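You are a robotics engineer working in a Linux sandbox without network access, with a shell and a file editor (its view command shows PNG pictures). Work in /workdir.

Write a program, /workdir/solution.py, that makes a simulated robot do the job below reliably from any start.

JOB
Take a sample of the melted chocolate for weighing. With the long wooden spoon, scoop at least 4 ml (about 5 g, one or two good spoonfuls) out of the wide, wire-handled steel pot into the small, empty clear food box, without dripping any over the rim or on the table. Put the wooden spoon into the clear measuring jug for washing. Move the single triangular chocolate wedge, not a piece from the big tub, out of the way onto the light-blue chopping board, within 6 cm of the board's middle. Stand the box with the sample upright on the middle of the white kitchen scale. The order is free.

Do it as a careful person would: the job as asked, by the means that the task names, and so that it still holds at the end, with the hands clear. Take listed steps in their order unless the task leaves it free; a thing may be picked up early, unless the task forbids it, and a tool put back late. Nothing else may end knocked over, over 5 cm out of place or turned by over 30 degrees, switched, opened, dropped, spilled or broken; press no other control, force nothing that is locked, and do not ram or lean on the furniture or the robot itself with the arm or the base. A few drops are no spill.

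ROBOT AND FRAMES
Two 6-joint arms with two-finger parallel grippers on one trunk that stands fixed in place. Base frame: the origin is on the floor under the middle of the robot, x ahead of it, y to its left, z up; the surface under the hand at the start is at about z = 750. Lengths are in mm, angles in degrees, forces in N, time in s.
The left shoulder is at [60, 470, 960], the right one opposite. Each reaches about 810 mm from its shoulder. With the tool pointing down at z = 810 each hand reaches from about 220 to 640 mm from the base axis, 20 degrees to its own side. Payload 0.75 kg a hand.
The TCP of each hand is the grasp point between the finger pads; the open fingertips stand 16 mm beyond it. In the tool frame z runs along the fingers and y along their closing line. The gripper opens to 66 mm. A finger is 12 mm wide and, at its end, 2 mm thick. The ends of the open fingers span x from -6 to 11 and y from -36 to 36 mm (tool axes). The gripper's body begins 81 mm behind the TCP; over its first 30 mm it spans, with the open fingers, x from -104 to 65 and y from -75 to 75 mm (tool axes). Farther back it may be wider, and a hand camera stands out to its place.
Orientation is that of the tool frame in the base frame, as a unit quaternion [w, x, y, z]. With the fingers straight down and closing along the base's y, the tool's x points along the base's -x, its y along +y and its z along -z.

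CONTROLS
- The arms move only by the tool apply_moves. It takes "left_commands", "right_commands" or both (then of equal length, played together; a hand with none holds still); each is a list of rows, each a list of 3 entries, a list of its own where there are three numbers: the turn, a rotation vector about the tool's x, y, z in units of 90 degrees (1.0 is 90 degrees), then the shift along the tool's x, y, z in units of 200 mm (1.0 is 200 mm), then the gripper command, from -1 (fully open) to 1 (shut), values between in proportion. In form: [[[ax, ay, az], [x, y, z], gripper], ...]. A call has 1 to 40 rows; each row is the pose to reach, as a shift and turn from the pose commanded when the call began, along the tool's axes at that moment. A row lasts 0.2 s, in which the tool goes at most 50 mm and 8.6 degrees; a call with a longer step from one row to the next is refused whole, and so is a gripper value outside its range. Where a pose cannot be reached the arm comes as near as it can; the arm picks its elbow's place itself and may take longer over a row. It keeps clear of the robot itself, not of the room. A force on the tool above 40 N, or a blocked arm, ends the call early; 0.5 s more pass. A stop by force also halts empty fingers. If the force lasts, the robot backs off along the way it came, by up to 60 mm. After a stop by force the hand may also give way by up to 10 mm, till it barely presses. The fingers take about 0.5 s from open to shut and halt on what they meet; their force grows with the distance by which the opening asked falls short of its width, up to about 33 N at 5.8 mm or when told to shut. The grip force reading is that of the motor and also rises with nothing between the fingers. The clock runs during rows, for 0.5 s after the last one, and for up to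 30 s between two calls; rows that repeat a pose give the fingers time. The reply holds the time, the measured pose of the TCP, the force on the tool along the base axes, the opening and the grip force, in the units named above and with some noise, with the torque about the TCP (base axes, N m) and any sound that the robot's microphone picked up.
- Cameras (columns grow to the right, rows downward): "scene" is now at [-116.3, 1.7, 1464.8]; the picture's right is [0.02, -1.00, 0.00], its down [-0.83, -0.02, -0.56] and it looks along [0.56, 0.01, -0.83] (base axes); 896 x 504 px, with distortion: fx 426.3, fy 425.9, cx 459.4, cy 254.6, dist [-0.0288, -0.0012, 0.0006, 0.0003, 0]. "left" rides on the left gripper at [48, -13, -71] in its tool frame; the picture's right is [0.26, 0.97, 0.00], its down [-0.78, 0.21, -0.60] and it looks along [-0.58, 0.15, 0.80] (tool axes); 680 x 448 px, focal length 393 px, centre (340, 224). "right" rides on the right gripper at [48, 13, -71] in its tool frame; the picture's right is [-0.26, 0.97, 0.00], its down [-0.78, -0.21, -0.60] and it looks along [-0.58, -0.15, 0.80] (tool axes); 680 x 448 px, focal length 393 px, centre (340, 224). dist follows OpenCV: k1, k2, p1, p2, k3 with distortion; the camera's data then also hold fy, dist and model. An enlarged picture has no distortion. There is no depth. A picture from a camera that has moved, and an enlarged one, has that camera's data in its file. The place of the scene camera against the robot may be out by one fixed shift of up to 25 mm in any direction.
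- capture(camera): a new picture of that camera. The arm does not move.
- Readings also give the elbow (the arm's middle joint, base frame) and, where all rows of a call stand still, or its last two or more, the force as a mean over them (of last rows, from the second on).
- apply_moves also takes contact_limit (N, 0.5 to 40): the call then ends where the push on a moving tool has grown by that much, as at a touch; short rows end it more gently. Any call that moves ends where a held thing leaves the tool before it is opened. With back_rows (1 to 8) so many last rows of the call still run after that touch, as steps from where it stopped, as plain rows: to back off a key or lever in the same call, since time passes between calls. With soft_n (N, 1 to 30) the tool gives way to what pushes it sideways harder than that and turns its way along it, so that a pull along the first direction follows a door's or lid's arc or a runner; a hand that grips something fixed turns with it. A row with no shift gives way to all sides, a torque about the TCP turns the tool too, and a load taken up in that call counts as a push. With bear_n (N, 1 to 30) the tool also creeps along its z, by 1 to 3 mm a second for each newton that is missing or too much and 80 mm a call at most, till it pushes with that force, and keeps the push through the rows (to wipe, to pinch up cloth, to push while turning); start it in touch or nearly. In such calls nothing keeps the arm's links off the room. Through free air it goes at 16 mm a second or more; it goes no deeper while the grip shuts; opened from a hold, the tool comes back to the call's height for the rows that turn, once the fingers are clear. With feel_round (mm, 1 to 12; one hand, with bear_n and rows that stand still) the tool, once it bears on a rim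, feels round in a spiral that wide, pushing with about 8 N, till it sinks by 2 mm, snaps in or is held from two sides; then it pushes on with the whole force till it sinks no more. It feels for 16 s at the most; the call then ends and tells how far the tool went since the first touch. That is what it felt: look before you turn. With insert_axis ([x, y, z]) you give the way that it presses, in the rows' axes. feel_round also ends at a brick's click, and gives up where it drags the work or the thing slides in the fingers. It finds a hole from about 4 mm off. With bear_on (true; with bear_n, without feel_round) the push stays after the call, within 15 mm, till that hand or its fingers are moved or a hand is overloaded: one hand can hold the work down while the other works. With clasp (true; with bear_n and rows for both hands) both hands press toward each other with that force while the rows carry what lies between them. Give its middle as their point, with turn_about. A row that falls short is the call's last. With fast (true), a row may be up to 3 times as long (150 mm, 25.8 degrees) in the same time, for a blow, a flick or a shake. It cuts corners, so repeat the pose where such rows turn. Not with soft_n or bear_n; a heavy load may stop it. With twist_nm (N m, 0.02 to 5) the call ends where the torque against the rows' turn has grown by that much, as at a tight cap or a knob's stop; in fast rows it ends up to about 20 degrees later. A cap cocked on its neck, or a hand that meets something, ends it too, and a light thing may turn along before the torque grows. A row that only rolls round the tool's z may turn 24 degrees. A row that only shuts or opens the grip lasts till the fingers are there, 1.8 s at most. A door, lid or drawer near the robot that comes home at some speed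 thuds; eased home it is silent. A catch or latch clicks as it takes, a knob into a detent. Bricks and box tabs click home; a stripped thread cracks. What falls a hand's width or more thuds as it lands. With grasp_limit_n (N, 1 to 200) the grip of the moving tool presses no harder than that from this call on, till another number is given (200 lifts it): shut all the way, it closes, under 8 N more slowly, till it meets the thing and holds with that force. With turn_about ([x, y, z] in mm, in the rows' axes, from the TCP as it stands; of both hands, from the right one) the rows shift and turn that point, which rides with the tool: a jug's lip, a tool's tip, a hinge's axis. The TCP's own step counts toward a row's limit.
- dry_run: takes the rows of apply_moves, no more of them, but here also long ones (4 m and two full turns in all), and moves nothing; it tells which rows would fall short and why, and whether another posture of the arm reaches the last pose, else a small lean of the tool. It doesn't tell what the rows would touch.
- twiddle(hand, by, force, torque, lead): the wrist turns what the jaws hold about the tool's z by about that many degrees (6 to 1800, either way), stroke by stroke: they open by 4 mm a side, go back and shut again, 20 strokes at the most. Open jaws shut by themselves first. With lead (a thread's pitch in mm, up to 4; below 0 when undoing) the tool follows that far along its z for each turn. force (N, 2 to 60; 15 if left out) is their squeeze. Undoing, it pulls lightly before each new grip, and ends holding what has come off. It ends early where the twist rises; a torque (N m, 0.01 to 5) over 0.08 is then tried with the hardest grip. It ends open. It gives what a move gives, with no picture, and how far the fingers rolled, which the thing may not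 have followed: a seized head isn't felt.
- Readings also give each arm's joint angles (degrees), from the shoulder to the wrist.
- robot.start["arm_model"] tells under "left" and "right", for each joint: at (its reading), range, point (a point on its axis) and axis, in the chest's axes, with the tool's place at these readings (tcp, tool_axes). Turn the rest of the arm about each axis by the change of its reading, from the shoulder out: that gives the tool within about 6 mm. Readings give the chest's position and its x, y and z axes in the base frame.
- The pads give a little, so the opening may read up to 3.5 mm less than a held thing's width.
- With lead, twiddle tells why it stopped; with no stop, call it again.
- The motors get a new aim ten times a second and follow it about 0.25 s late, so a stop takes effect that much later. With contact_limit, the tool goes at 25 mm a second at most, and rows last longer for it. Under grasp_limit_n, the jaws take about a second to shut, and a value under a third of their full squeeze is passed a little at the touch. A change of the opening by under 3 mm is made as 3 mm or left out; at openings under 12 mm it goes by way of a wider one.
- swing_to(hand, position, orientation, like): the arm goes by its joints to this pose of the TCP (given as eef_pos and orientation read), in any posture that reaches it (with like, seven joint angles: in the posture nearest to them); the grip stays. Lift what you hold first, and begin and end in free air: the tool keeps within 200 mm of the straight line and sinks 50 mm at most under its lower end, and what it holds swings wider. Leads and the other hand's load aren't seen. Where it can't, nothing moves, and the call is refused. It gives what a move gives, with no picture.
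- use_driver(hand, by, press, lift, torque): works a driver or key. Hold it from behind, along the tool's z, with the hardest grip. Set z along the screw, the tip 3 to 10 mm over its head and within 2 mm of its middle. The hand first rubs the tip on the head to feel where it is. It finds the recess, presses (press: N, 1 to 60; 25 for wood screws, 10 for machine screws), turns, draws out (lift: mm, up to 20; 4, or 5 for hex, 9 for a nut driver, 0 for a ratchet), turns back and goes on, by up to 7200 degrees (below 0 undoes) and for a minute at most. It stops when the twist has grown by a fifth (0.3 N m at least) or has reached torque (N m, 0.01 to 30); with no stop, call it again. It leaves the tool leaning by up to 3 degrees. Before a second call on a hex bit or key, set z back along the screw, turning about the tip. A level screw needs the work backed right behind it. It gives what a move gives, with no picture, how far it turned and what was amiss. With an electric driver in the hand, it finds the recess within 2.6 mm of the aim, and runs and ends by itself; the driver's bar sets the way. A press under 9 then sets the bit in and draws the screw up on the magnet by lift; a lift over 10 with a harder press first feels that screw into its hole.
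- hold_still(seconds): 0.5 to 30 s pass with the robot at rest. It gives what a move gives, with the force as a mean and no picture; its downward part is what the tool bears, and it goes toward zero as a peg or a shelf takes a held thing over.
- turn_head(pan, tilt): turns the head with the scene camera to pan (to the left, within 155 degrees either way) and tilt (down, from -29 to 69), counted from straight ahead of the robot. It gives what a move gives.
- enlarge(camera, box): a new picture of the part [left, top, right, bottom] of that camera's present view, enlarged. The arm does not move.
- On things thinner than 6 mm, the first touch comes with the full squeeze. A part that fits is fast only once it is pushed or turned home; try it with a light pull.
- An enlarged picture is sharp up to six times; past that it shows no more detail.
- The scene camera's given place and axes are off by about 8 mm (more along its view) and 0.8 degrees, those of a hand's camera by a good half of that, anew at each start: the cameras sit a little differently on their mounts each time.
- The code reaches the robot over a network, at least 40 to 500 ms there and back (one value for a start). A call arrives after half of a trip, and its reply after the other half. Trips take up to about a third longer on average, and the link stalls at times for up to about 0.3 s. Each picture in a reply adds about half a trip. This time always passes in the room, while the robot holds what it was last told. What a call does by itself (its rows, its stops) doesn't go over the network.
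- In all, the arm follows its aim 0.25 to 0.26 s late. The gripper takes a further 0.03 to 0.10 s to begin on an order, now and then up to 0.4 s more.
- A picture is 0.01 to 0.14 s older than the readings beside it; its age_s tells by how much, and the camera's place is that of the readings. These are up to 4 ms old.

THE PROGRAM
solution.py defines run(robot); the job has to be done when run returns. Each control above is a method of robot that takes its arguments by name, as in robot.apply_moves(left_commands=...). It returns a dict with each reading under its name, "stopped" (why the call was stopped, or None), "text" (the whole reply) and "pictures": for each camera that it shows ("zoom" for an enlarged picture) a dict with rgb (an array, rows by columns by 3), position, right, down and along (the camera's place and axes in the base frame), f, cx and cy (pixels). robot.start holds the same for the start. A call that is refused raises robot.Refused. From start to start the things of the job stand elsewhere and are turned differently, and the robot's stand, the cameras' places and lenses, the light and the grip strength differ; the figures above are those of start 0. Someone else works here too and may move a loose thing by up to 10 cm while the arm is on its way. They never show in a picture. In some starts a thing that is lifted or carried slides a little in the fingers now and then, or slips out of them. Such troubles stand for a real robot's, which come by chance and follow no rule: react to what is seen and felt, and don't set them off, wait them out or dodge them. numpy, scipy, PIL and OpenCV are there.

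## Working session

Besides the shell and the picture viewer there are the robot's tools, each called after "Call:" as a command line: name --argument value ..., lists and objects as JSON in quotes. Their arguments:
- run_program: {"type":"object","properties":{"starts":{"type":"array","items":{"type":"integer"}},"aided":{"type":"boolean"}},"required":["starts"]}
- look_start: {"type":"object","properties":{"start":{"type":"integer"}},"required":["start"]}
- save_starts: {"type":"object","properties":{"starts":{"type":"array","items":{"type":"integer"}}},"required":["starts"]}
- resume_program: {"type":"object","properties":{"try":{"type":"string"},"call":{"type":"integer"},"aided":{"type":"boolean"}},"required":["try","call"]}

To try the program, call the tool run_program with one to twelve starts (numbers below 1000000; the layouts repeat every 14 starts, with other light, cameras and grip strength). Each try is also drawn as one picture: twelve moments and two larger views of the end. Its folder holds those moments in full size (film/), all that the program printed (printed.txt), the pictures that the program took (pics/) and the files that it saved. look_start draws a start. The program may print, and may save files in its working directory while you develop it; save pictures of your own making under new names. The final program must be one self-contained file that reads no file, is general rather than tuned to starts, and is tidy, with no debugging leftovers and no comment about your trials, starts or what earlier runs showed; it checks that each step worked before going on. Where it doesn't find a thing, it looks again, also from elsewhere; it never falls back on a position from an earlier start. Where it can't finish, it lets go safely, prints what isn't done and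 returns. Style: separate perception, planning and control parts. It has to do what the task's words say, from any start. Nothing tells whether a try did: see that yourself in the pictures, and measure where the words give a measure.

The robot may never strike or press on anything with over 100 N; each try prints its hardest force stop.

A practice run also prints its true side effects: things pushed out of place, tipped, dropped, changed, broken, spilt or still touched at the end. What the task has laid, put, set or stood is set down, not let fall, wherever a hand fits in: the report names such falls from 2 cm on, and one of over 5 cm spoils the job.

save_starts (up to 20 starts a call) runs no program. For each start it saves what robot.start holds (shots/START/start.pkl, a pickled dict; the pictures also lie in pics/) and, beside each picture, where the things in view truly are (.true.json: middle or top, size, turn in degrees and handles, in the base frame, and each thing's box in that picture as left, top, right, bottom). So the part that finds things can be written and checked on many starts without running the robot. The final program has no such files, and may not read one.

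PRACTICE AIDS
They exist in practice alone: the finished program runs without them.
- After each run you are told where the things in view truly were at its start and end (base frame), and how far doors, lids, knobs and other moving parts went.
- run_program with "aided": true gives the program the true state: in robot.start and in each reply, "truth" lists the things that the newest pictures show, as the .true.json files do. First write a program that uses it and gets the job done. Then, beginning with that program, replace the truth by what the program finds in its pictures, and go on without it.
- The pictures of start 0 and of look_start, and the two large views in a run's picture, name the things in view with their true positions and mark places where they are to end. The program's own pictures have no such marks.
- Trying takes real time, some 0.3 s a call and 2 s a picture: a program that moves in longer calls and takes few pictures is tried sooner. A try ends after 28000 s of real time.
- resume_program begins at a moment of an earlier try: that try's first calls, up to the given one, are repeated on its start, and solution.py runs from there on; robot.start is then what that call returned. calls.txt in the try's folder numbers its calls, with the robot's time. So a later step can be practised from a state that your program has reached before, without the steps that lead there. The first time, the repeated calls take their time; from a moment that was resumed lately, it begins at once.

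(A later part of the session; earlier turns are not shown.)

```bash
cd /workdir; cat src/d_control.py
```

```text
# ----------------------------------------------------------------------------------------------
# Control: the arms and the cameras
# ----------------------------------------------------------------------------------------------

# How far the soft joints rest from their aim after turning up and after turning down.
JOINT_LAG = np.array([[-0.25, -0.05, -0.28, -0.37, -0.35, -0.22], [0.25, 1.75, 0.85, 0.28, 0.28, 0.27]])
LEVEL = Pose(np.zeros(3), np.eye(3))


class Arm:
    """Moves one hand to poses in the scene camera's frame, making up for the joints' lag."""

    def __init__(self, robot, side):
        self.robot, self.side, self.linkage = robot, side, Linkage(side)
        self.read(robot.start)
        self.aim = self.reading
        self.aim_known = True
        self.lag = JOINT_LAG.copy()
        self.error = LEVEL
        self.opening = self.width
        self.held = None
        self.grasp = None
        self.in_hand = None

    def read(self, reply):
        w, x, y, z = reply[self.side + "_orientation"]
        self.reading = Pose(np.array(reply[self.side + "_eef_pos"], float), Rotation.from_quat([x, y, z, w]).as_matrix())
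        self.joints = self.linkage.joints(self.reading)
        self.width = float(reply[self.side + "_gripper_width"])

    @property
    def tool(self):
        return Pose(self.reading.at + self.error.at, self.error.axes @ self.reading.axes)

    @property
    def load(self):
        """The balls of the held thing in the tool's frame."""
        return carried(LOAD_BALLS[self.held], self.in_hand) if self.held else None

    def as_read(self, tool):
        return Pose(tool.at - self.error.at, self.error.axes.T @ tool.axes)

    def balls(self):
        """The balls of the arm and the hand where they are now."""
        body = np.vstack([self.linkage.balls(self.joints), carried(finger_balls(self.width), self.reading)])
        return body + np.r_[self.error.at, 0]

    def send(self, aims, **options):
        grip = 1 - 2 * self.opening / FULLY_OPEN
        steps = [self.aim.inverse() @ aim for aim in aims]
        rows = [[(to_rotvec(step.axes) / 90).tolist(), (step.at / 200).tolist(), float(grip)] for step in steps]
        reply = self.robot.apply_moves(**{self.side + "_commands": rows}, **options)
        self.read(reply)
        self.aim = aims[-1]
        if reply["stopped"]:
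            self.forget_aim()
            raise Trouble(f"the {self.side} arm was stopped: {reply['stopped']}")
        return reply

    def forget_aim(self, lag=None):
        self.aim = self.linkage.tool(self.joints - (self.lag.mean(0) if lag is None else lag))
        self.aim_known = False

    def follow(self, tools):
        """Goes through the tool poses, a row for each."""
        wanted = self.linkage.joints(self.as_read(stack(tools)))
        for first in range(0, len(wanted), 30):
            self.follow_joints(wanted[first:first + 30])
        if self.tool.gap(tools[-1])[0] > 30:
            self.forget_aim()
            raise Trouble(f"the {self.side} arm did not get to its place")

    def follow_joints(self, wanted):
        lag = self.joints - self.linkage.joints(self.aim)
        before, way, aims = self.joints, np.zeros(6), [self.aim]
        for joints in wanted:
            step = joints - before
            lag = lag + np.clip(np.abs(step) / 0.15, 0, 1) * (np.where(step > 0, *self.lag) - lag)
            way = np.where(np.abs(step) > 0.15, np.sign(step), way)
            before = joints
            aims += through([aims[-1], self.linkage.tool(joints - lag)], 48.0, 8.3)
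        for first in range(1, len(aims), 40):
            self.send(aims[first:first + 40])
        missed = np.clip(self.joints - before, -1.5, 1.5)
        self.lag += missed * (0.3 * (way != 0) + 0.3 * np.array([way > 0, way < 0]))

    def reach(self, tool, step=20.0, within=2.5):
        """Goes straight to the pose and corrects what is left."""
        for _ in range(3):
            self.follow(through([self.tool, tool], step))
            if self.tool.gap(tool)[0] < within:
                break

    def renew_aim(self):
        """Gives the arm a known aim again; only in free air."""
        if not self.aim_known:
            x, y, z, w = Rotation.from_matrix(self.aim.axes).as_quat()
            self.read(self.robot.swing_to(hand=self.side, position=self.aim.at.tolist(), orientation=[w, x, y, z],
                                          like=np.insert(self.joints, 2, 0.0).tolist()))
            self.aim_known = True

    def travel(self, tool, things):
        self.follow(free_way(self.linkage, self.tool, tool, things, self.width, self.load))
        self.renew_aim()

    def wait(self, seconds):
        self.send([self.aim] * min(40, max(1, int(seconds / 0.2))))

    def set_opening(self, opening):
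        if abs(opening - self.opening) > 1 or opening == 0:
            self.opening = opening
            self.wait(0.8)

    def touch_down(self, farthest):
        """Creeps along the fingers until they, or what they hold, bear lightly on something."""
        start = self.reading
        for _ in range(2 + int(farthest / 5)):
            before = self.reading
            self.send([self.aim] * 6, bear_n=3)
            self.forget_aim()
            if (self.reading.at - before.at) @ before.axes[:, 2] < 1.5:
                return
            if start.gap(self.reading)[0] > farthest:
                break
        raise Trouble(f"the {self.side} hand found nothing to bear on")

    def ease_off(self):
        """Rises until the fingertips have just left what they bore on."""
        start = self.reading.at[2]
        for rise in (3.0,) + (1.5,) * 10:
            self.send([self.aim.moved(UP * rise)])
            if self.reading.at[2] > start + 0.6:
                break
        self.forget_aim()

    def holds(self):
        return self.held is not None and self.grasp.widths[0] <= self.width <= self.grasp.widths[1]

    def check_hold(self):
        if not self.holds():
            thing, self.held = self.held, None
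            raise Trouble(f"the {thing.name} is not in the {self.side} hand")


class Eyes:
    """Finds things with the scene camera, and a hand's true place with the hand's camera."""

    TABLE_PARTS = (((450, 200), (260, 220)), ((430, -200), (260, 240)))

    def __init__(self, robot, arms):
        self.robot, self.arms = robot, arms
        self.shift = np.zeros(3)
        self.whole = None

    def face_table(self, pan=0.0, tilt=55.0):
        self.robot.turn_head(pan=pan, tilt=tilt)
        self.whole = View(self.robot.capture(camera="scene")["pictures"]["scene"], self.shift)

    def close_up(self, points):
        """An enlarged scene picture that shows all the points."""
        pixels = self.whole.project(np.asarray(points, float))
        limit = np.array(self.whole.rgb.shape[1::-1]) - 1
        low = np.clip(pixels.min(0), 0, limit - 60)
        high = np.clip(pixels.max(0), low + 60, limit)
        box = [int(value) for value in (*low, *high)]
        view = View(self.robot.enlarge(camera="scene", box=box)["pictures"]["zoom"], self.shift)
        for arm in self.arms:
            view.hide(arm.balls(), 4.0)
        return view

    def area(self, centre, reach, height):
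        return self.close_up([(centre[0] + x * reach[0], centre[1] + y * reach[1], TABLE + z)
                              for x in (-1, 1) for y in (-1, 1) for z in (0, height)])

    def sweep(self, things):
        """Looks over the whole table. Returns the best sighting of each thing."""
        views = [(self.area(centre, np.add(reach, 30), 90), centre, reach) for centre, reach in self.TABLE_PARTS]
        return {thing: max((search(view, thing, centre, reach) for view, centre, reach in views),
                           key=lambda sighting: sighting.score) for thing in things}

    def level_camera(self):
        """Takes the error out of the scene camera's height, by how large the scale looks."""
        for centre, reach in self.TABLE_PARTS:
            sighting = search(self.area(centre, np.add(reach, 30), 90), SCALE, centre, reach, slack=12.0)
            if sighting.score >= SCALE.least_score:
                lift = UP * (TABLE - sighting.pose.at[2])
                self.shift = self.shift + lift
                self.whole.camera = self.whole.camera.moved(lift)
                return

    def near(self, thing, centre, reach, floors=(TABLE,)):
        """The best sighting of a thing within the reach around the centre."""
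        height = max(solid[-1] for solid in thing.solids)
        view = self.area(centre, [reach + 0.7 * thing.radius] * 2, height)
        return max((search(view, thing, centre[:2], (reach, reach), floor) for floor in floors),
                   key=lambda sighting: sighting.score)

    def around(self, things, reach):
        """An enlarged scene picture of the things (a pose for each shape) and of what is within the reach."""
        return self.close_up([pose.at + [x * (reach + 0.6 * thing.radius), y * (reach + 0.6 * thing.radius), z]
                              for thing, pose in things.items() for x in (-1, 1) for y in (-1, 1) for z in (0, 80)])

    def from_hand(self, arm):
        view = View(self.robot.capture(camera=arm.side)["pictures"][arm.side])
        view.hide(carried(finger_balls(arm.width), arm.reading), 1.0)
        return view
```

```bash
cd /workdir; cat src/e_job.py; cat dev/hook.py; cat dev/nowedge.py
```

```text
# ----------------------------------------------------------------------------------------------
# The job
# ----------------------------------------------------------------------------------------------

PAN_MIDDLE = 18.0


class Job:
    def __init__(self, robot):
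        self.robot = robot
        self.left, self.right = Arm(robot, "left"), Arm(robot, "right")
        self.eyes = Eyes(robot, (self.left, self.right))
        self.things = {}

    # -- looking ---------------------------------------------------------------------------------

    def park(self, arm):
        arm.error = Pose(arm.error.at, np.eye(3))
        arm.travel(Pose(np.array([300.0, -480.0 * arm.linkage.sign, 1080.0]) + arm.error.at, FINGERS_DOWN), self.things)

    def survey(self):
        for arm in (self.left, self.right):
            self.park(arm)
        self.eyes.face_table()
        self.eyes.level_camera()
        for thing, sighting in self.eyes.sweep((SCALE, BOARD, BOX, POT, JUG, SPOON)).items():
            if sighting.score >= thing.least_score:
                self.things[thing] = sighting.pose

    def find(self, thing, reach=115.0):
        if thing is WEDGE:
            sighting = self.eyes.near(WEDGE, self.things[SCALE].at, 100, (TABLE + SCALE_TOP,))
        else:
            sighting = self.eyes.near(thing, self.things[thing].at, reach)
        if sighting.score < thing.least_score:
            raise Trouble(f"the {thing.name} is not to be seen")
        self.things[thing] = sighting.pose
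        return sighting.pose

    def moved(self, things, view=None, within=5.0):
        """Looks whether any of the things is somewhere else now, and notes where."""
        things = {thing: self.things[thing] for thing in things if thing in self.things}
        view = view or self.eyes.around(things, 90.0)
        for arm in (self.left, self.right):
            if arm.held:
                view.hide(carried(arm.load, arm.tool), 8.0)
        changed = False
        for thing, old in things.items():
            new = track(view, thing, old, 115.0, within)
            if new is None and within < 10:
                raise Trouble(f"the {thing.name} is gone from its place")
            if new is not None and new is not old:
                self.things[thing], changed = new, True
        return changed

    def align(self, arm, thing, spread, blur):
        view = self.eyes.from_hand(arm)
        error, score = hand_error(view, arm.reading.at, placed(thing.edges, self.things[thing]), arm.error.at, spread, blur)
        view.camera = Pose(arm.reading.at + error.at, error.axes) @ view.camera.moved(-arm.reading.at)
        arm.error = Pose(error.at * [1, 1, 0], error.axes)
        return view, score

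    # -- handling --------------------------------------------------------------------------------

    def obstacles(self, thing):
        return without(self.things, thing, *((SCALE, BOARD) if thing is WEDGE else ()))

    def approach(self, arm, thing, grasp):
        """Brings the open hand just over its grip. Tells whether things were still in place on the way."""
        tool = self.things[thing] @ grasp.tool
        near = [other for other, pose in self.things.items()
                if other is thing or other in (JUG, POT, BOX) and np.linalg.norm(pose.at - tool.at) < 280]
        high, middle = (165, 80) if thing is SPOON else (95, 0)
        arm.set_opening(FULLY_OPEN)
        arm.travel(tool.moved(UP * high + 25 * tool.axes[:, 0] * [1, 1, 0]), self.things)
        if self.moved(near):
            return False
        view, _ = self.align(arm, thing, (16, 16, 4), 14.0)
        if thing is SPOON and self.moved([JUG], view, 20.0):
            return False
        if middle:
            arm.set_opening(grasp.opening)
            arm.reach(tool.moved(UP * middle), 12.0, 6.0)
            view, _ = self.align(arm, thing, (6, 6, 3), 12.0)
            if self.moved(near) or self.moved([JUG], view, 20.0):
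                return False
        arm.reach(tool.moved(UP * 42), 10.0, 4.0)
        self.align(arm, thing, (5, 5, 3), 10.0)
        arm.set_opening(grasp.opening)
        return True

    def take(self, arm, thing, choose):
        for _ in range(3):
            grasp = choose()
            if self.approach(arm, thing, grasp):
                break
        else:
            raise Trouble(f"things around the {thing.name} do not stay in place")
        pose = self.things[thing]
        tool = pose @ grasp.tool
        arm.reach(tool.moved(UP * 25), 8.0, 2.5)
        if grasp.grounded:
            arm.reach(tool.moved(UP * (7 + abs(tool.axes[2, 1]) * grasp.opening / 2)), 6.0, 5.0)
            if thing is SPOON:
                arm.set_opening(22)
            arm.touch_down(25)
            arm.error = arm.error.moved(UP * (tool.at[2] + 1.5 - arm.tool.at[2]))
            arm.ease_off()
        else:
            arm.reach(tool, 6.0, 4.0)
        arm.set_opening(0)
        arm.held, arm.grasp, arm.in_hand = thing, grasp, arm.tool.inverse() @ pose
        arm.check_hold()
        del self.things[thing]

    def set_down(self, arm, target):
        thing = arm.held
        arm.reach((target @ arm.in_hand.inverse()).moved(UP * 8), 8.0, 4.0)
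        arm.touch_down(30)
        arm.set_opening(arm.grasp.opening)
        arm.held = None
        self.things[thing] = target
        arm.reach(arm.tool.moved(UP * 70), 12.0, 10.0)

    def put(self, arm, support, place, lift):
        """Carries the held thing to its place on the support; place() tells where that is."""
        height = max(arm.tool.at[2], (place() @ arm.in_hand.inverse()).at[2]) + lift
        arm.reach(arm.tool.moved(UP * (height - arm.tool.at[2])), 10.0, 8.0)
        for _ in range(3):
            arm.check_hold()
            tool = place() @ arm.in_hand.inverse()
            arm.travel(tool.moved(UP * (height - tool.at[2])), self.things)
            if not self.moved([support]):
                break
        arm.check_hold()
        self.set_down(arm, place())

    def move_wedge(self):
        arm = self.left

        def place(tool):
            board = self.things[BOARD].at
            spot = board + 20 * unit((arm.linkage.shoulder - board) * [1, 1, 0])
            return standing(*spot[:2], arm.linkage.bearing(spot) + 180 - tool.yaw, TABLE + BOARD_TOP)

        def cost(grasp):
            return sum(grasp_strain(arm.linkage, grasp, pose, self.obstacles(WEDGE))
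                       for pose in (self.things[WEDGE], place(grasp.tool)))

        self.find(WEDGE)
        self.take(arm, WEDGE, lambda: easiest(wedge_grasps(), cost, "take the wedge"))
        self.put(arm, BOARD, lambda: place(arm.in_hand.inverse()), 35)

    def weigh_box(self):
        arm = self.left
        box = self.find(BOX)

        def place():
            scale = self.things[SCALE]
            yaw = scale.yaw + 180 * round(wrap(box.yaw - scale.yaw) / 180)
            return standing(*scale.point(PAN_MIDDLE, 0, 0)[:2], yaw, TABLE + SCALE_TOP)

        def cost(grasp):
            return sum(grasp_strain(arm.linkage, grasp, pose, without(self.things, BOX, SCALE))
                       for pose in (self.things[BOX], place()))

        self.find(SCALE)
        self.take(arm, BOX, lambda: easiest(box_grasps(), cost, "take the box"))
        self.put(arm, SCALE, place, 25)

    # -- the spoon -------------------------------------------------------------------------------

    def spoon_tools(self, poses):
        return [pose @ self.right.in_hand.inverse() for pose in poses]

    def spoon(self):
        return self.right.tool @ self.right.in_hand

    def guide(self, poses, step):
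        self.right.follow(self.spoon_tools(sum((level_way(a, b, step) for a, b in zip([self.spoon()] + poses, poses)), [])))
        self.right.check_hold()

    def spoon_strain(self, poses, vessel):
        arm = self.right
        tools = self.spoon_tools(poses)
        return (strain(arm.linkage, tools, self.things, arm.width)
                + strain(arm.linkage, tools, without(self.things, vessel), arm.width, arm.load))

    def watch_from_side(self, target):
        arm = self.left
        place = np.array([215.0, 275.0, 965.0])
        arm.error = Pose(arm.error.at, np.eye(3))
        arm.set_opening(FULLY_OPEN)
        options = [camera_aimed("left", place, target, roll) for roll in range(-180, 180, 15)]
        arm.travel(easiest(options, lambda tool: strain(arm.linkage, [tool], self.things, FULLY_OPEN) + tool.axes[2, 2], "watch"),
                   self.things)

    def look_at_spoon(self, tag):
        pass

    def take_spoon(self):
        arm = self.right
        shift_to = []

        def choose():
            spoon, others = self.things[SPOON], self.obstacles(SPOON)
            costs = {grasp: grasp_strain(arm.linkage, grasp, spoon, others) for grasp in scooping_grasps()}
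            shift_to.clear()
            if min(costs.values()) < 25:
                return min(costs, key=costs.get)
            grasp, place = spoon_shift(arm.linkage, spoon, others)
            shift_to.append(place)
            return grasp

        arm.error = Pose(self.left.error.at, np.eye(3))
        for _ in range(3):
            self.take(arm, SPOON, choose)
            if not shift_to:
                break
            arm.reach(arm.tool.moved(UP * 8), 4.0, 8.0)
            self.set_down(arm, shift_to[0])
            self.park(arm)
            self.find(SPOON)
        arm.reach(arm.tool.moved(UP * 150), 12.0, 8.0)
        arm.renew_aim()
        arm.check_hold()

    def scoop(self):
        pot = self.things[POT]
        bearing = self.right.linkage.bearing(pot.at)
        yaw = easiest(bearing + np.arange(-40, 41, 10.0),
                      lambda yaw: self.spoon_strain(tip_way(pot, yaw, (OVER_POT,) + DIP + SCOOP), POT)
                      + abs(yaw - bearing) / 10, "the pot")
        over = tip_way(pot, yaw, [OVER_POT])
        if self.spoon().at[2] > over[0].at[2] + 20:
            self.guide([over[0].moved(UP * (self.spoon().at[2] - over[0].at[2]))], 20.0)
        self.guide(over, 14.0)
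        self.look_at_spoon("over")
        self.guide(tip_way(pot, yaw, DIP[:1]), 10.0)
        self.look_at_spoon("pitched")
        self.guide(tip_way(pot, yaw, DIP[1:]), 5.0)
        self.right.wait(1.0)
        self.look_at_spoon("deep")
        self.guide(tip_way(pot, yaw, SCOOP), 4.0)
        self.look_at_spoon("full")
        self.right.wait(4.0)

    def pour(self):
        box = self.things[BOX]
        bearing = self.right.linkage.bearing(box.at)
        yaw, side = easiest([(bearing + turned, side) for turned in range(-40, 41, 10) for side in (-1, 1)],
                            lambda way: self.spoon_strain(pour_way(box, *way), BOX) + abs(way[0] - bearing) / 10, "the box")
        way = pour_way(box, yaw, side)
        self.guide(way[:1], 10.0)
        for k in range(1, len(way)):
            self.look_at_spoon(f"pour{k}")
            self.guide(way[k:k + 1], 8.0)
        self.look_at_spoon("tipped")
        self.right.wait(6.0)
        self.guide(way[-2::-1], 8.0)
        self.right.wait(2.0)
        self.look_at_spoon("poured")

    def spoon_to_jug(self):
        arm = self.right
        jug = self.find(JUG)
        start = self.spoon()

        def way(yaw):
            into = tip_way(jug, yaw, INTO_JUG)
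            high = start.moved(UP * (into[0].at[2] - start.at[2]))
            return [high] + level_way(high, into[0], 40.0) + into

        yaw = easiest(np.arange(-180, 180, 10.0),
                      lambda yaw: self.spoon_strain(way(yaw), JUG) + abs(wrap(yaw - start.yaw)) / 100, "the jug")
        poses = way(yaw)
        self.guide(poses[:-4], 14.0)
        self.look_at_spoon("jug0")
        self.guide(poses[-4:-2], 10.0)
        self.look_at_spoon("jug1")
        self.guide(poses[-2:], 8.0)
        self.look_at_spoon("jug2")
        arm.set_opening(36)
        arm.held = None
        arm.reach(arm.tool.moved(-60 * arm.tool.axes[:, 2]), 10.0, 10.0)
        arm.reach(arm.tool.moved(UP * 60), 15.0, 10.0)


def run(robot):
    job = Job(robot)
    job.survey()
    job.move_wedge()
    job.watch_from_side((job.things[POT].at + job.things[BOX].at) / 2 + 70 * UP)
    job.take_spoon()
    for _ in range(2):
        job.scoop()
        job.pour()
    job.spoon_to_jug()
    job.park(job.right)
    job.park(job.left)
    job.weigh_box()
    job.park(job.left)

# ==== development hook ====
import pickle as _pk, time as _tm, traceback as _tb
np.set_printoptions(precision=1, suppress=True, linewidth=220)
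class _Log:
    def __init__(s, robot): s._r = robot; s.start = robot.start; s.Refused = robot.Refused; s.truth = {}; s.t = 0; s.n = 0; s.pics = {}; s._note(robot.start)
    def _note(s, r):
        for t in r.get('truth', []) or []: s.truth[t['name'] + ('' if 'centre' in t else '_top')] = t
        if 'time_s' in r: s.t = r['time_s']
        s.pics.update(r.get('pictures') or {})
        for l in r.get('text', '').split('\n'):
            if 'sound' in l or 'heard' in l or 'short' in l: print('   >>', l[:200])
    def __getattr__(s, k):
        f = getattr(s._r, k)
        def g(**kw):
            r = f(**kw); s.n += 1; s._note(r)
            sd = 'left' if 'left_commands' in kw or kw.get('hand') == 'left' else 'right'
            if 'time_s' in r: open('log.txt', 'a').write(f"{s.n} {s.t} {k} {sd} rows {len(kw.get(sd + '_commands', []))} {({a: b for a, b in kw.items() if 'commands' not in a and a not in ('position', 'orientation', 'like', 'hand')})} p {r[sd + '_eef_pos']} F {r[sd + '_force']} w {r[sd + '_gripper_width']} {r[sd + '_finger_force']} {r['stopped'] or ''} | {' '.join(l for l in r['text'].splitlines() if not l.startswith(('left', 'right', 'chest', 'head', 'time', 'truth')))[:260]}\n")
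            return r
        return g
_L = None; _REC = []
def _true_spoon():
    t = _L.truth.get('wooden spoon')
    if not t: return None
    c = np.array(t['centre']); d = unit(c - t['handles'][0]); return c, t['yaw'], -np.degrees(np.arcsin(d[2])) + 1.9, t['tilt']
def _wrap(cls, name, after):
    f = getattr(cls, name)
    def g(s, *a, **k):
        r = f(s, *a, **k); after(s, r, *a, **k); return r
    setattr(cls, name, g)
def _say(*a): print(f'[{_L.n} {_L.t:.0f}s]', *a)
def _al(s, r, arm, thing, spread, blur):
    targets=[thing]
    _say('align', arm.side, targets[0].name, f'{r[1]:.2f}', arm.error.at, to_rotvec(arm.error.axes))
    _REC.append(dict(tag='align', side=arm.side, pic=_L.pics[arm.side], reading=(arm.reading.at, arm.reading.axes), width=arm.width, target=[t.name for t in targets], things={k.name: (v.at, v.axes) for k, v in s.things.items()}, truth=dict(_L.truth)))
_wrap(Job, 'align', _al)
_wrap(Job, 'find', lambda s, r, th, *a, **k: _say('find', th.name, r.at, round(r.yaw), _L.truth.get(th.name, {}).get('centre')))
_wrap(Arm, 'touch_down', lambda s, r, *a: _say('touch', s.side, s.reading.at, 'tool', s.tool.at))
_wrap(Job, 'take', lambda s, r, arm, th, *a, **k: _say('took', th.name, 'w', arm.width, 'q', arm.joints, 'tool in thing', arm.in_hand.inverse().at, 'z', arm.in_hand.inverse().axes[:, 2].round(2).tolist(), _L.truth.get(th.name, {}).get('centre')))
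_wrap(Job, 'moved', lambda s, r, th, *a: r and _say('MOVED', [(t.name, s.things[t].at) for t in th if t in s.things]))
def _oracle(s, tag):
    arm = s.right; sp = s.spoon()
    v = s.eyes.close_up(np.vstack([sp.place([[160, 0, 0], [-150, 0, 0]]) + d for d in ([40, 40, 0], [-40, -40, 0])] + [s.things[POT].at + [0, -75, 50]] * (tag in ('over', 'pitched', 'deep', 'full')) + [s.things[BOX].at + [0, 60, 0]] * (tag[0] in 'pt' and tag != 'pitched')))
    s.eyes.from_hand(s.left); s.eyes.from_hand(s.right) if tag in ('over',) else None
    c, yaw, pitch, tilt = _true_spoon()
    if not hasattr(s, 'off'):
        t = _L.truth['melting pot']; s.off = (s.things[POT].at - (t['centre'] + turn(2, t['yaw']) @ [0, 37, 0])) * [1, 1, 0]
    _REC.append(dict(tag=tag, zoom=_L.pics['zoom'], left=_L.pics['left'], shift=s.eyes.shift, expected=(sp.at, sp.axes), grip=arm.tool.at, rballs=arm.balls(), lballs=s.left.balls(), lread=(s.left.reading.at, s.left.reading.axes), lerr=s.left.error.at, things={k.name: (v.at, v.axes) for k, v in s.things.items()}, truth=dict(_L.truth), off=s.off))
    d = unit(c - _L.truth['wooden spoon']['handles'][0] - 2 * sp.axes[:, 2]); ax = np.cross(sp.axes[:, 0], d)
    R = from_rotvec(np.degrees(ax)) @ sp.axes; true = Pose(c + s.off - 8 * R[:, 2], R)
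    _say(tag, 'tip err', true.point(SPOON_TIP, 0, 6) - sp.point(SPOON_TIP, 0, 6), f'yaw {true.yaw:.0f}/{sp.yaw:.0f} pitch {true.pitch:.1f}/{sp.pitch:.1f} tilt {tilt}', 'tip', true.point(SPOON_TIP, 0, 6), 'q', arm.joints, 'w', arm.width)
    arm.in_hand = arm.tool.inverse() @ true
Job.look_at_spoon = _oracle
_run = run
def run(robot):
    global _L
    _L = _Log(robot); t0 = _tm.time()
    try: _run(_L)
    except Exception: _tb.print_exc()
    _L.enlarge(camera='scene', box=[250, 180, 450, 330])
    _say('end', f'{_tm.time() - t0:.0f}s real'); _pk.dump(_REC, open('rec.pkl', 'wb'))
Job.move_wedge = lambda s: None
Job.weigh_box = lambda s: None
```

```bash
cd /workdir; cat dev/t6.py; cat dev/ps.py; cat dev/mont.py; cat runs/016_start16/printed.txt; ls runs/016_start16 runs/016_start16/pics | head -100; cat runs/016_start16/calls.txt | cut -c1-120 | head -140
```

```text
exec(open('/workdir/solution.py').read().split('# ==== dev')[0])
import pickle,re,sys; np.set_printoptions(precision=1,suppress=True,linewidth=200)
d=sys.argv[1]; Rr=[r for r in pickle.load(open(d+'/rec.pkl','rb')) if r['tag']!='align']
for n in('wooden spoon','food box','melting pot'): print(Rr[5]['truth'][n])
L=Linkage('right'); ls=[l for l in open(d+'/printed.txt') if 'tip err' in l]
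Q=np.array([re.search(r' q \[(.*?)\]',l).group(1).split() for l in ls],float)[:19]; Rr=Rr[:19]
C=np.array([r['truth']['wooden spoon']['centre'] for r in Rr]); A=np.array([unit(np.array(r['truth']['wooden spoon']['centre'])-r['truth']['wooden spoon']['handles'][0]-2*r['expected'][1][:,2]) for r in Rr])
def res(x,mode):
    T=L.tool(Q+x[:6]*(mode>0)); 
    if mode==2:
        fore=L.links(Q)[1]; g=T.axes[:,:,2]; lever=np.cross(g,[0,0,-1]); T=Pose(T.at+np.einsum('nij,nj->ni',from_rotvec(lever*x[11]),g*200)-g*200,from_rotvec(lever*x[11])@T.axes)
    c=T.at+T.axes@x[6:9]; a=T.axes@unit(np.array([-1,x[9],x[10]]))
    return np.r_[(c+100*a-C-100*A).ravel(),(c-50*a-C+50*A).ravel(),x[:6]/3,x[11]/10]
for m in(0,1,2):
    s=least_squares(res,np.zeros(12),args=(m,)); r=s.fun[:57].reshape(-1,3); print(m,s.x,'rms bowl',np.sqrt((r**2).mean(0)),'max',np.abs(r).max(0))
import sys,pickle,time,glob
for f in('a_base','b_see'): exec(open(f'/workdir/src/{f}.py').read())
np.set_printoptions(precision=1,suppress=True,linewidth=200)
SH=dict(scale=SCALE,board=BOARD,box=BOX,pot=POT,jug=JUG,spoon=SPOON,wedge=WEDGE)
def true_pose(truth,sh):
    for t in truth:
        if t['name']==sh.name and not(sh is BOARD and 'top' not in t):
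            c=np.array(t.get('centre',t.get('top')),float); y=t['yaw']; z=TABLE
            if sh in (None,): pass
            if sh is SCALE or sh is BOARD or sh is WEDGE: y+=90
            if sh is POT: c=c+turn(2,y)@[0,37,0]; y-=90
            if sh is JUG: c=c+turn(2,y)@[-15,0,0]
            if sh is WEDGE: c=c+turn(2,y)@[-3,7.3,0]; z=t['foot_top_z'][0]
            return standing(c[0],c[1],y,z)
def draw(view,pieces,im=None,col=(255,0,255),s=1):
    im=view.rgb.astype(np.uint8).copy() if im is None else im
    for p in view.project(pieces).mean(-2): cv2.circle(im,(int((p[0]*s+(s-1)/2)*16),int((p[1]*s+(s-1)/2)*16)),12,col,-1,cv2.LINE_AA,4)
    return im
def save(fn,im): cv2.imwrite(fn,np.ascontiguousarray(im[:,:,::-1]).astype(np.uint8))
def survey(s): return pickle.load(open(glob.glob(f'/workdir/runs/*_start{s}/survey.pkl')[0],'rb'))
import sys
from PIL import Image
# usage: mont.py out cols cellw files...
out=sys.argv[1]; cols=int(sys.argv[2]); w=int(sys.argv[3]); fs=sys.argv[4:]
ims=[Image.open(f).convert('RGB') for f in fs]
ims=[i.resize((w,int(i.height*w/i.width))) if i.width>=i.height else i.resize((int(i.width*w/i.height),w)) for i in ims]
from PIL import ImageDraw
rows=[ims[i:i+cols] for i in range(0,len(ims),cols)]
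H=sum(max(i.height for i in r) for r in rows); W=max(sum(i.width for i in r) for r in rows)
m=Image.new('RGB',(W,H)); y=0;k=0
d=ImageDraw.Draw(m)
for r in rows:
    x=0
    for i in r:
        m.paste(i,(x,y)); d.text((x+3,y+3),fs[k].split('/')[-1],fill=(255,255,0)); x+=i.width;k+=1
    y+=max(i.height for i in r)
m.save(out)
[11 29s] align right wooden spoon 1.30 [ 4.9 -4.9  0. ] [-2.3  3.9 -7.5]
[14 34s] align right wooden spoon 1.26 [ 7.3 -7.9  0. ] [-4.5  3.7 -8.1]
[17 38s] align right wooden spoon 1.25 [ 10.6 -13.4   0. ] [-3.3  2.5 -8.4]
[22 46s] touch right [ 307.4 -173.3  768.9] tool [ 318.  -186.7  768.9]
[31 55s] took wooden spoon w 10.8 q [ 57.6  22.8 126.1 -45.   21.1  89.4] tool in thing [-51.6  -5.1  17.9] z [0.32, -0.02, -0.95] [371.0, -187.0, 758.0]
[38 65s] over tip err [-4.6  1.  -5.5] yaw 39/38 pitch -1.9/-3.1 tilt 4 tip [464.5 -29.9 828.1] q [ 55.7  11.9 126.5 -17.4  17.   24.3] w 10.8
[41 69s] pitched tip err [-9.1  7.6  6. ] yaw 40/38 pitch 30.8/31.9 tilt 31 tip [450.9 -23.9 825.7] q [52.5 23.7 80.8  0.1 83.6  5.5] w 10.8
[45 75s] deep tip err [-1.6  0.1 -1.1] yaw 38/37 pitch 32.6/32.3 tilt 33 tip [463.7 -37.  760.8] q [51.4 29.1 84.  -0.8 76.5  7.1] w 11.4
[48 80s] full tip err [ 13.8 -11.1  11.4] yaw 35/38 pitch -5.9/-2.9 tilt 7 tip [484.7 -42.2 841.3] q [ 54.8  13.1 124.9 -19.5  17.4  28.7] w 11.1
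[52 91s] pour1 tip err [-10.1  11.7  -5.4] yaw 77/76 pitch -1.9/-4.4 tilt 5 tip [302.7 129.4 847. ] q [ 61.2  17.2 113.3  14.6  26.6 -36.2] w 10.8
[55 95s] pour2 tip err [-16.    3.6  -1. ] yaw 80/77 pitch 6.5/5.7 tilt 27 tip [292.2 122.8 843.3] q [ 49.7  26.1  96.3  34.6  62.8 -47.7] w 11.1
[58 98s] pour3 tip err [-21.7  -2.8  -6.2] yaw 82/77 pitch 16.6/14.7 tilt 58 tip [288.  115.2 832.4] q [ 42.9  39.1  82.6  48.8  89.1 -36.4] w 10.8
[61 102s] tipped tip err [-19.   -2.7  -7.9] yaw 80/76 pitch 24.6/22.0 tilt 89 tip [290.8 111.9 826. ] q [ 39.   46.5  85.4  70.1  99.4 -24.3] w 10.8
[67 121s] poured tip err [ 4.2  3.5 58.8] yaw 76/76 pitch -16.9/-3.7 tilt 17 tip [312.6 121.2 904.5] q [ 56.5  14.9 122.5  60.5  16.2 -83.2] w 10.8
[72 127s] over tip err [ -6.6 -16.8 -17.4] yaw 37/38 pitch -1.0/-4.4 tilt 3 tip [464.7 -44.6 827.5] q [ 54.6  10.2 127.8 -13.3  18.1  20.9] w 10.8
[75 131s] pitched tip err [-11.5   5.8  -0.3] yaw 40/38 pitch 33.2/31.9 tilt 32 tip [450.5 -27.2 821.5] q [51.8 23.8 80.1  0.8 84.3  5.4] w 10.8
[79 137s] deep tip err [0.7 1.4 2.3] yaw 38/38 pitch 31.1/32.1 tilt 31 tip [465.1 -32.3 768.1] q [51.4 27.3 86.  -0.3 74.   7.1] w 10.8
[82 142s] full tip err [ 14.2 -10.9   1.7] yaw 35/38 pitch -3.8/-3.4 tilt 4 tip [482.6 -39.4 840. ] q [ 54.9  11.7 125.9 -18.4  16.4  27.8] w 10.8
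[86 153s] pour1 tip err [-14.   13.3  13.1] yaw 88/86 pitch -5.8/-3.9 tilt 7 tip [292.  131.3 862.1] q [ 54.4  19.2 111.1  29.6  30.  -64.7] w 10.8
[89 157s] pour2 tip err [-18.1  -3.4  -6.6] yaw 90/86 pitch 8.4/6.3 tilt 27 tip [288.  114.1 834.4] q [ 46.9  31.6  86.8  29.5  72.5 -53.2] w 10.8
[92 161s] pour3 tip err [-20.  -10.2 -11.1] yaw 91/87 pitch 18.7/15.3 tilt 58 tip [285.3 106.8 825.2] q [ 41.9  46.8  67.2  43.2 101.  -36.4] w 10.8
[95 165s] tipped tip err [-15.6  -7.   -6.8] yaw 90/87 pitch 24.6/22.5 tilt 89 tip [286.  107.5 822.9] q [ 38.4  55.1  67.7  65.5 110.4 -19. ] w 10.8
[101 184s] poured tip err [-2.3  7.4 62.5] yaw 88/86 pitch -17.6/-4.0 tilt 18 tip [304.2 125.5 910.4] q [ 49.8  18.6 115.5  56.2  27.5 -92.5] w 10.8
[102 184s] find measuring jug [ 409.7 -285.5  750. ] 0 [425.0, -280.0, 822.0]
[106 197s] jug0 tip err [-33.7  -0.4 -32.3] yaw -52/-50 pitch 4.7/-3.6 tilt 6 tip [ 399.1 -317.4  900.7] q [ 65.9  12.  101.9 -19.7  70.3 117.4] w 10.8
[109 203s] jug1 tip err [-14.2  24.5  -4.3] yaw -45/-49 pitch 71.1/65.5 tilt 71 tip [ 400.1 -265.   903.9] q [ 21.8  13.8  75.2  39.9 106.4  66.9] w 10.8
[112 209s] jug2 tip err [1.5 1.4 0.1] yaw -51/-50 pitch 64.9/65.6 tilt 65 tip [ 427.6 -305.5  761.8] q [19.7 19.5 93.3 32.6 86.  52.7] w 10.8
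[119 224s] end 512s real
runs/016_start16:
calls.txt
film
film.png
log.txt
pics
printed.txt
rec.pkl
solution.py

runs/016_start16/pics:
000_left.json
000_left.png
000_right.json
000_right.png
000_scene.json
000_scene.png
005_scene.json
005_scene.png
006_zoom.json
006_zoom.png
007_zoom.json
007_zoom.png
008_zoom.json
008_zoom.png
012_zoom.json
012_zoom.png
013_right.json
013_right.png
017_right.json
017_right.png
018_zoom.json
018_zoom.png
021_right.json
021_right.png
045_zoom.json
045_zoom.png
046_left.json
046_left.png
047_right.json
047_right.png
049_zoom.json
049_zoom.png
050_left.json
050_left.png
054_zoom.json
054_zoom.png
055_left.json
055_left.png
058_zoom.json
058_zoom.png
059_left.json
059_left.png
063_zoom.json
063_zoom.png
065_left.json
065_left.png
067_zoom.json
067_zoom.png
068_left.json
068_left.png
071_zoom.json
071_zoom.png
072_left.json
072_left.png
074_zoom.json
074_zoom.png
075_left.json
075_left.png
082_zoom.json
082_zoom.png
083_left.json
083_left.png
087_zoom.json
087_zoom.png
088_left.json
088_left.png
089_right.json
089_right.png
091_zoom.json
091_zoom.png
092_left.json
092_left.png
096_zoom.json
096_zoom.png
097_left.json
097_left.png
099_zoom.json
099_zoom.png
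101_left.json
101_left.png
105_zoom.json
105_zoom.png
106_left.json
106_left.png
108_zoom.json
108_zoom.png
109_left.json
109_left.png
111_zoom.json
1 3.9 s apply_moves
2 8.9 s apply_moves
3 10.3 s turn_head
4 10.6 s capture
5 11.0 s enlarge
6 11.9 s enlarge
7 12.3 s enlarge
8 24.4 s apply_moves
9 28.8 s apply_moves
10 29.1 s enlarge
11 29.8 s capture
12 32.2 s apply_moves
13 34.5 s apply_moves
14 34.8 s capture
15 35.3 s enlarge
16 37.8 s apply_moves
17 38.0 s capture
18 39.7 s apply_moves
19 40.6 s apply_moves
20 42.0 s apply_moves
21 43.8 s apply_moves
22 45.9 s apply_moves
23 46.8 s apply_moves
24 47.7 s apply_moves
25 48.6 s apply_moves
26 49.6 s apply_moves
27 50.5 s apply_moves
28 51.5 s apply_moves
29 52.4 s apply_moves
30 53.5 s apply_moves
31 55.3 s apply_moves
32 58.6 s apply_moves
33 59.6 s swing_to
34 63.0 s apply_moves
35 64.7 s apply_moves
36 65.0 s enlarge
37 65.3 s capture
38 65.7 s capture
39 69.0 s apply_moves
40 69.2 s enlarge
41 69.6 s capture
42 73.2 s apply_moves
43 75.0 s apply_moves
44 75.2 s enlarge
45 75.6 s capture
46 80.5 s apply_moves
47 80.8 s enlarge
48 81.1 s capture
49 86.0 s apply_moves
50 91.0 s apply_moves
51 91.2 s enlarge
52 91.6 s capture
53 94.7 s apply_moves
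54 94.9 s enlarge
55 95.3 s capture
56 98.5 s apply_moves
57 98.8 s enlarge
58 99.1 s capture
59 102.4 s apply_moves
60 102.7 s enlarge
61 103.1 s capture
62 110.1 s apply_moves
63 116.8 s apply_moves
64 118.5 s apply_moves
65 121.3 s apply_moves
66 121.5 s enlarge
67 121.9 s capture
68 125.7 s apply_moves
69 127.0 s apply_moves
70 127.3 s enlarge
71 127.7 s capture
72 128.0 s capture
73 131.1 s apply_moves
74 131.3 s enlarge
75 131.7 s capture
76 135.1 s apply_moves
77 136.9 s apply_moves
78 137.1 s enlarge
79 137.5 s capture
80 142.2 s apply_moves
81 142.5 s enlarge
82 142.8 s capture
83 147.8 s apply_moves
84 152.7 s apply_moves
85 153.0 s enlarge
86 153.4 s capture
87 156.6 s apply_moves
88 156.9 s enlarge
89 157.2 s capture
90 160.7 s apply_moves
91 161.0 s enlarge
92 161.3 s capture
93 164.6 s apply_moves
94 164.8 s enlarge
95 165.2 s capture
96 172.2 s apply_moves
97 178.9 s apply_moves
98 180.8 s apply_moves
99 183.6 s apply_moves
100 183.8 s enlarge
101 184.2 s capture
102 184.7 s enlarge
103 192.0 s apply_moves
104 197.3 s apply_moves
105 197.8 s enlarge
106 198.1 s capture
107 203.4 s apply_moves
108 203.6 s enlarge
109 204.0 s capture
110 208.9 s apply_moves
111 209.2 s enlarge
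112 209.5 s capture
113 211.4 s apply_moves
114 213.3 s apply_moves
115 214.9 s apply_moves
116 218.5 s apply_moves
117 223.1 s apply_moves
118 224.4 s apply_moves
119 224.7 s enlarge
```

View /workdir/start0/pics/000_scene.png

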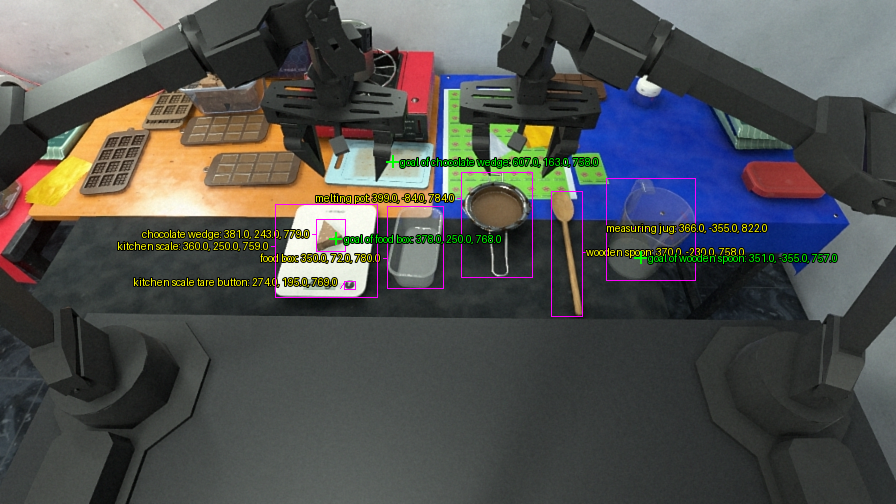

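```bash
cd /workdir/runs/016_start16/pics; python3 ../../../dev/mont.py /tmp/m1.png 4 480 045_zoom.png 046_left.png 049_zoom.png 050_left.png 054_zoom.png 055_left.png 058_zoom.png 059_left.png 063_zoom.png 065_left.png 074_zoom.png 075_left.png 082_zoom.png 083_left.png 047_right.png 089_right.png
```

```text
(no output)
```

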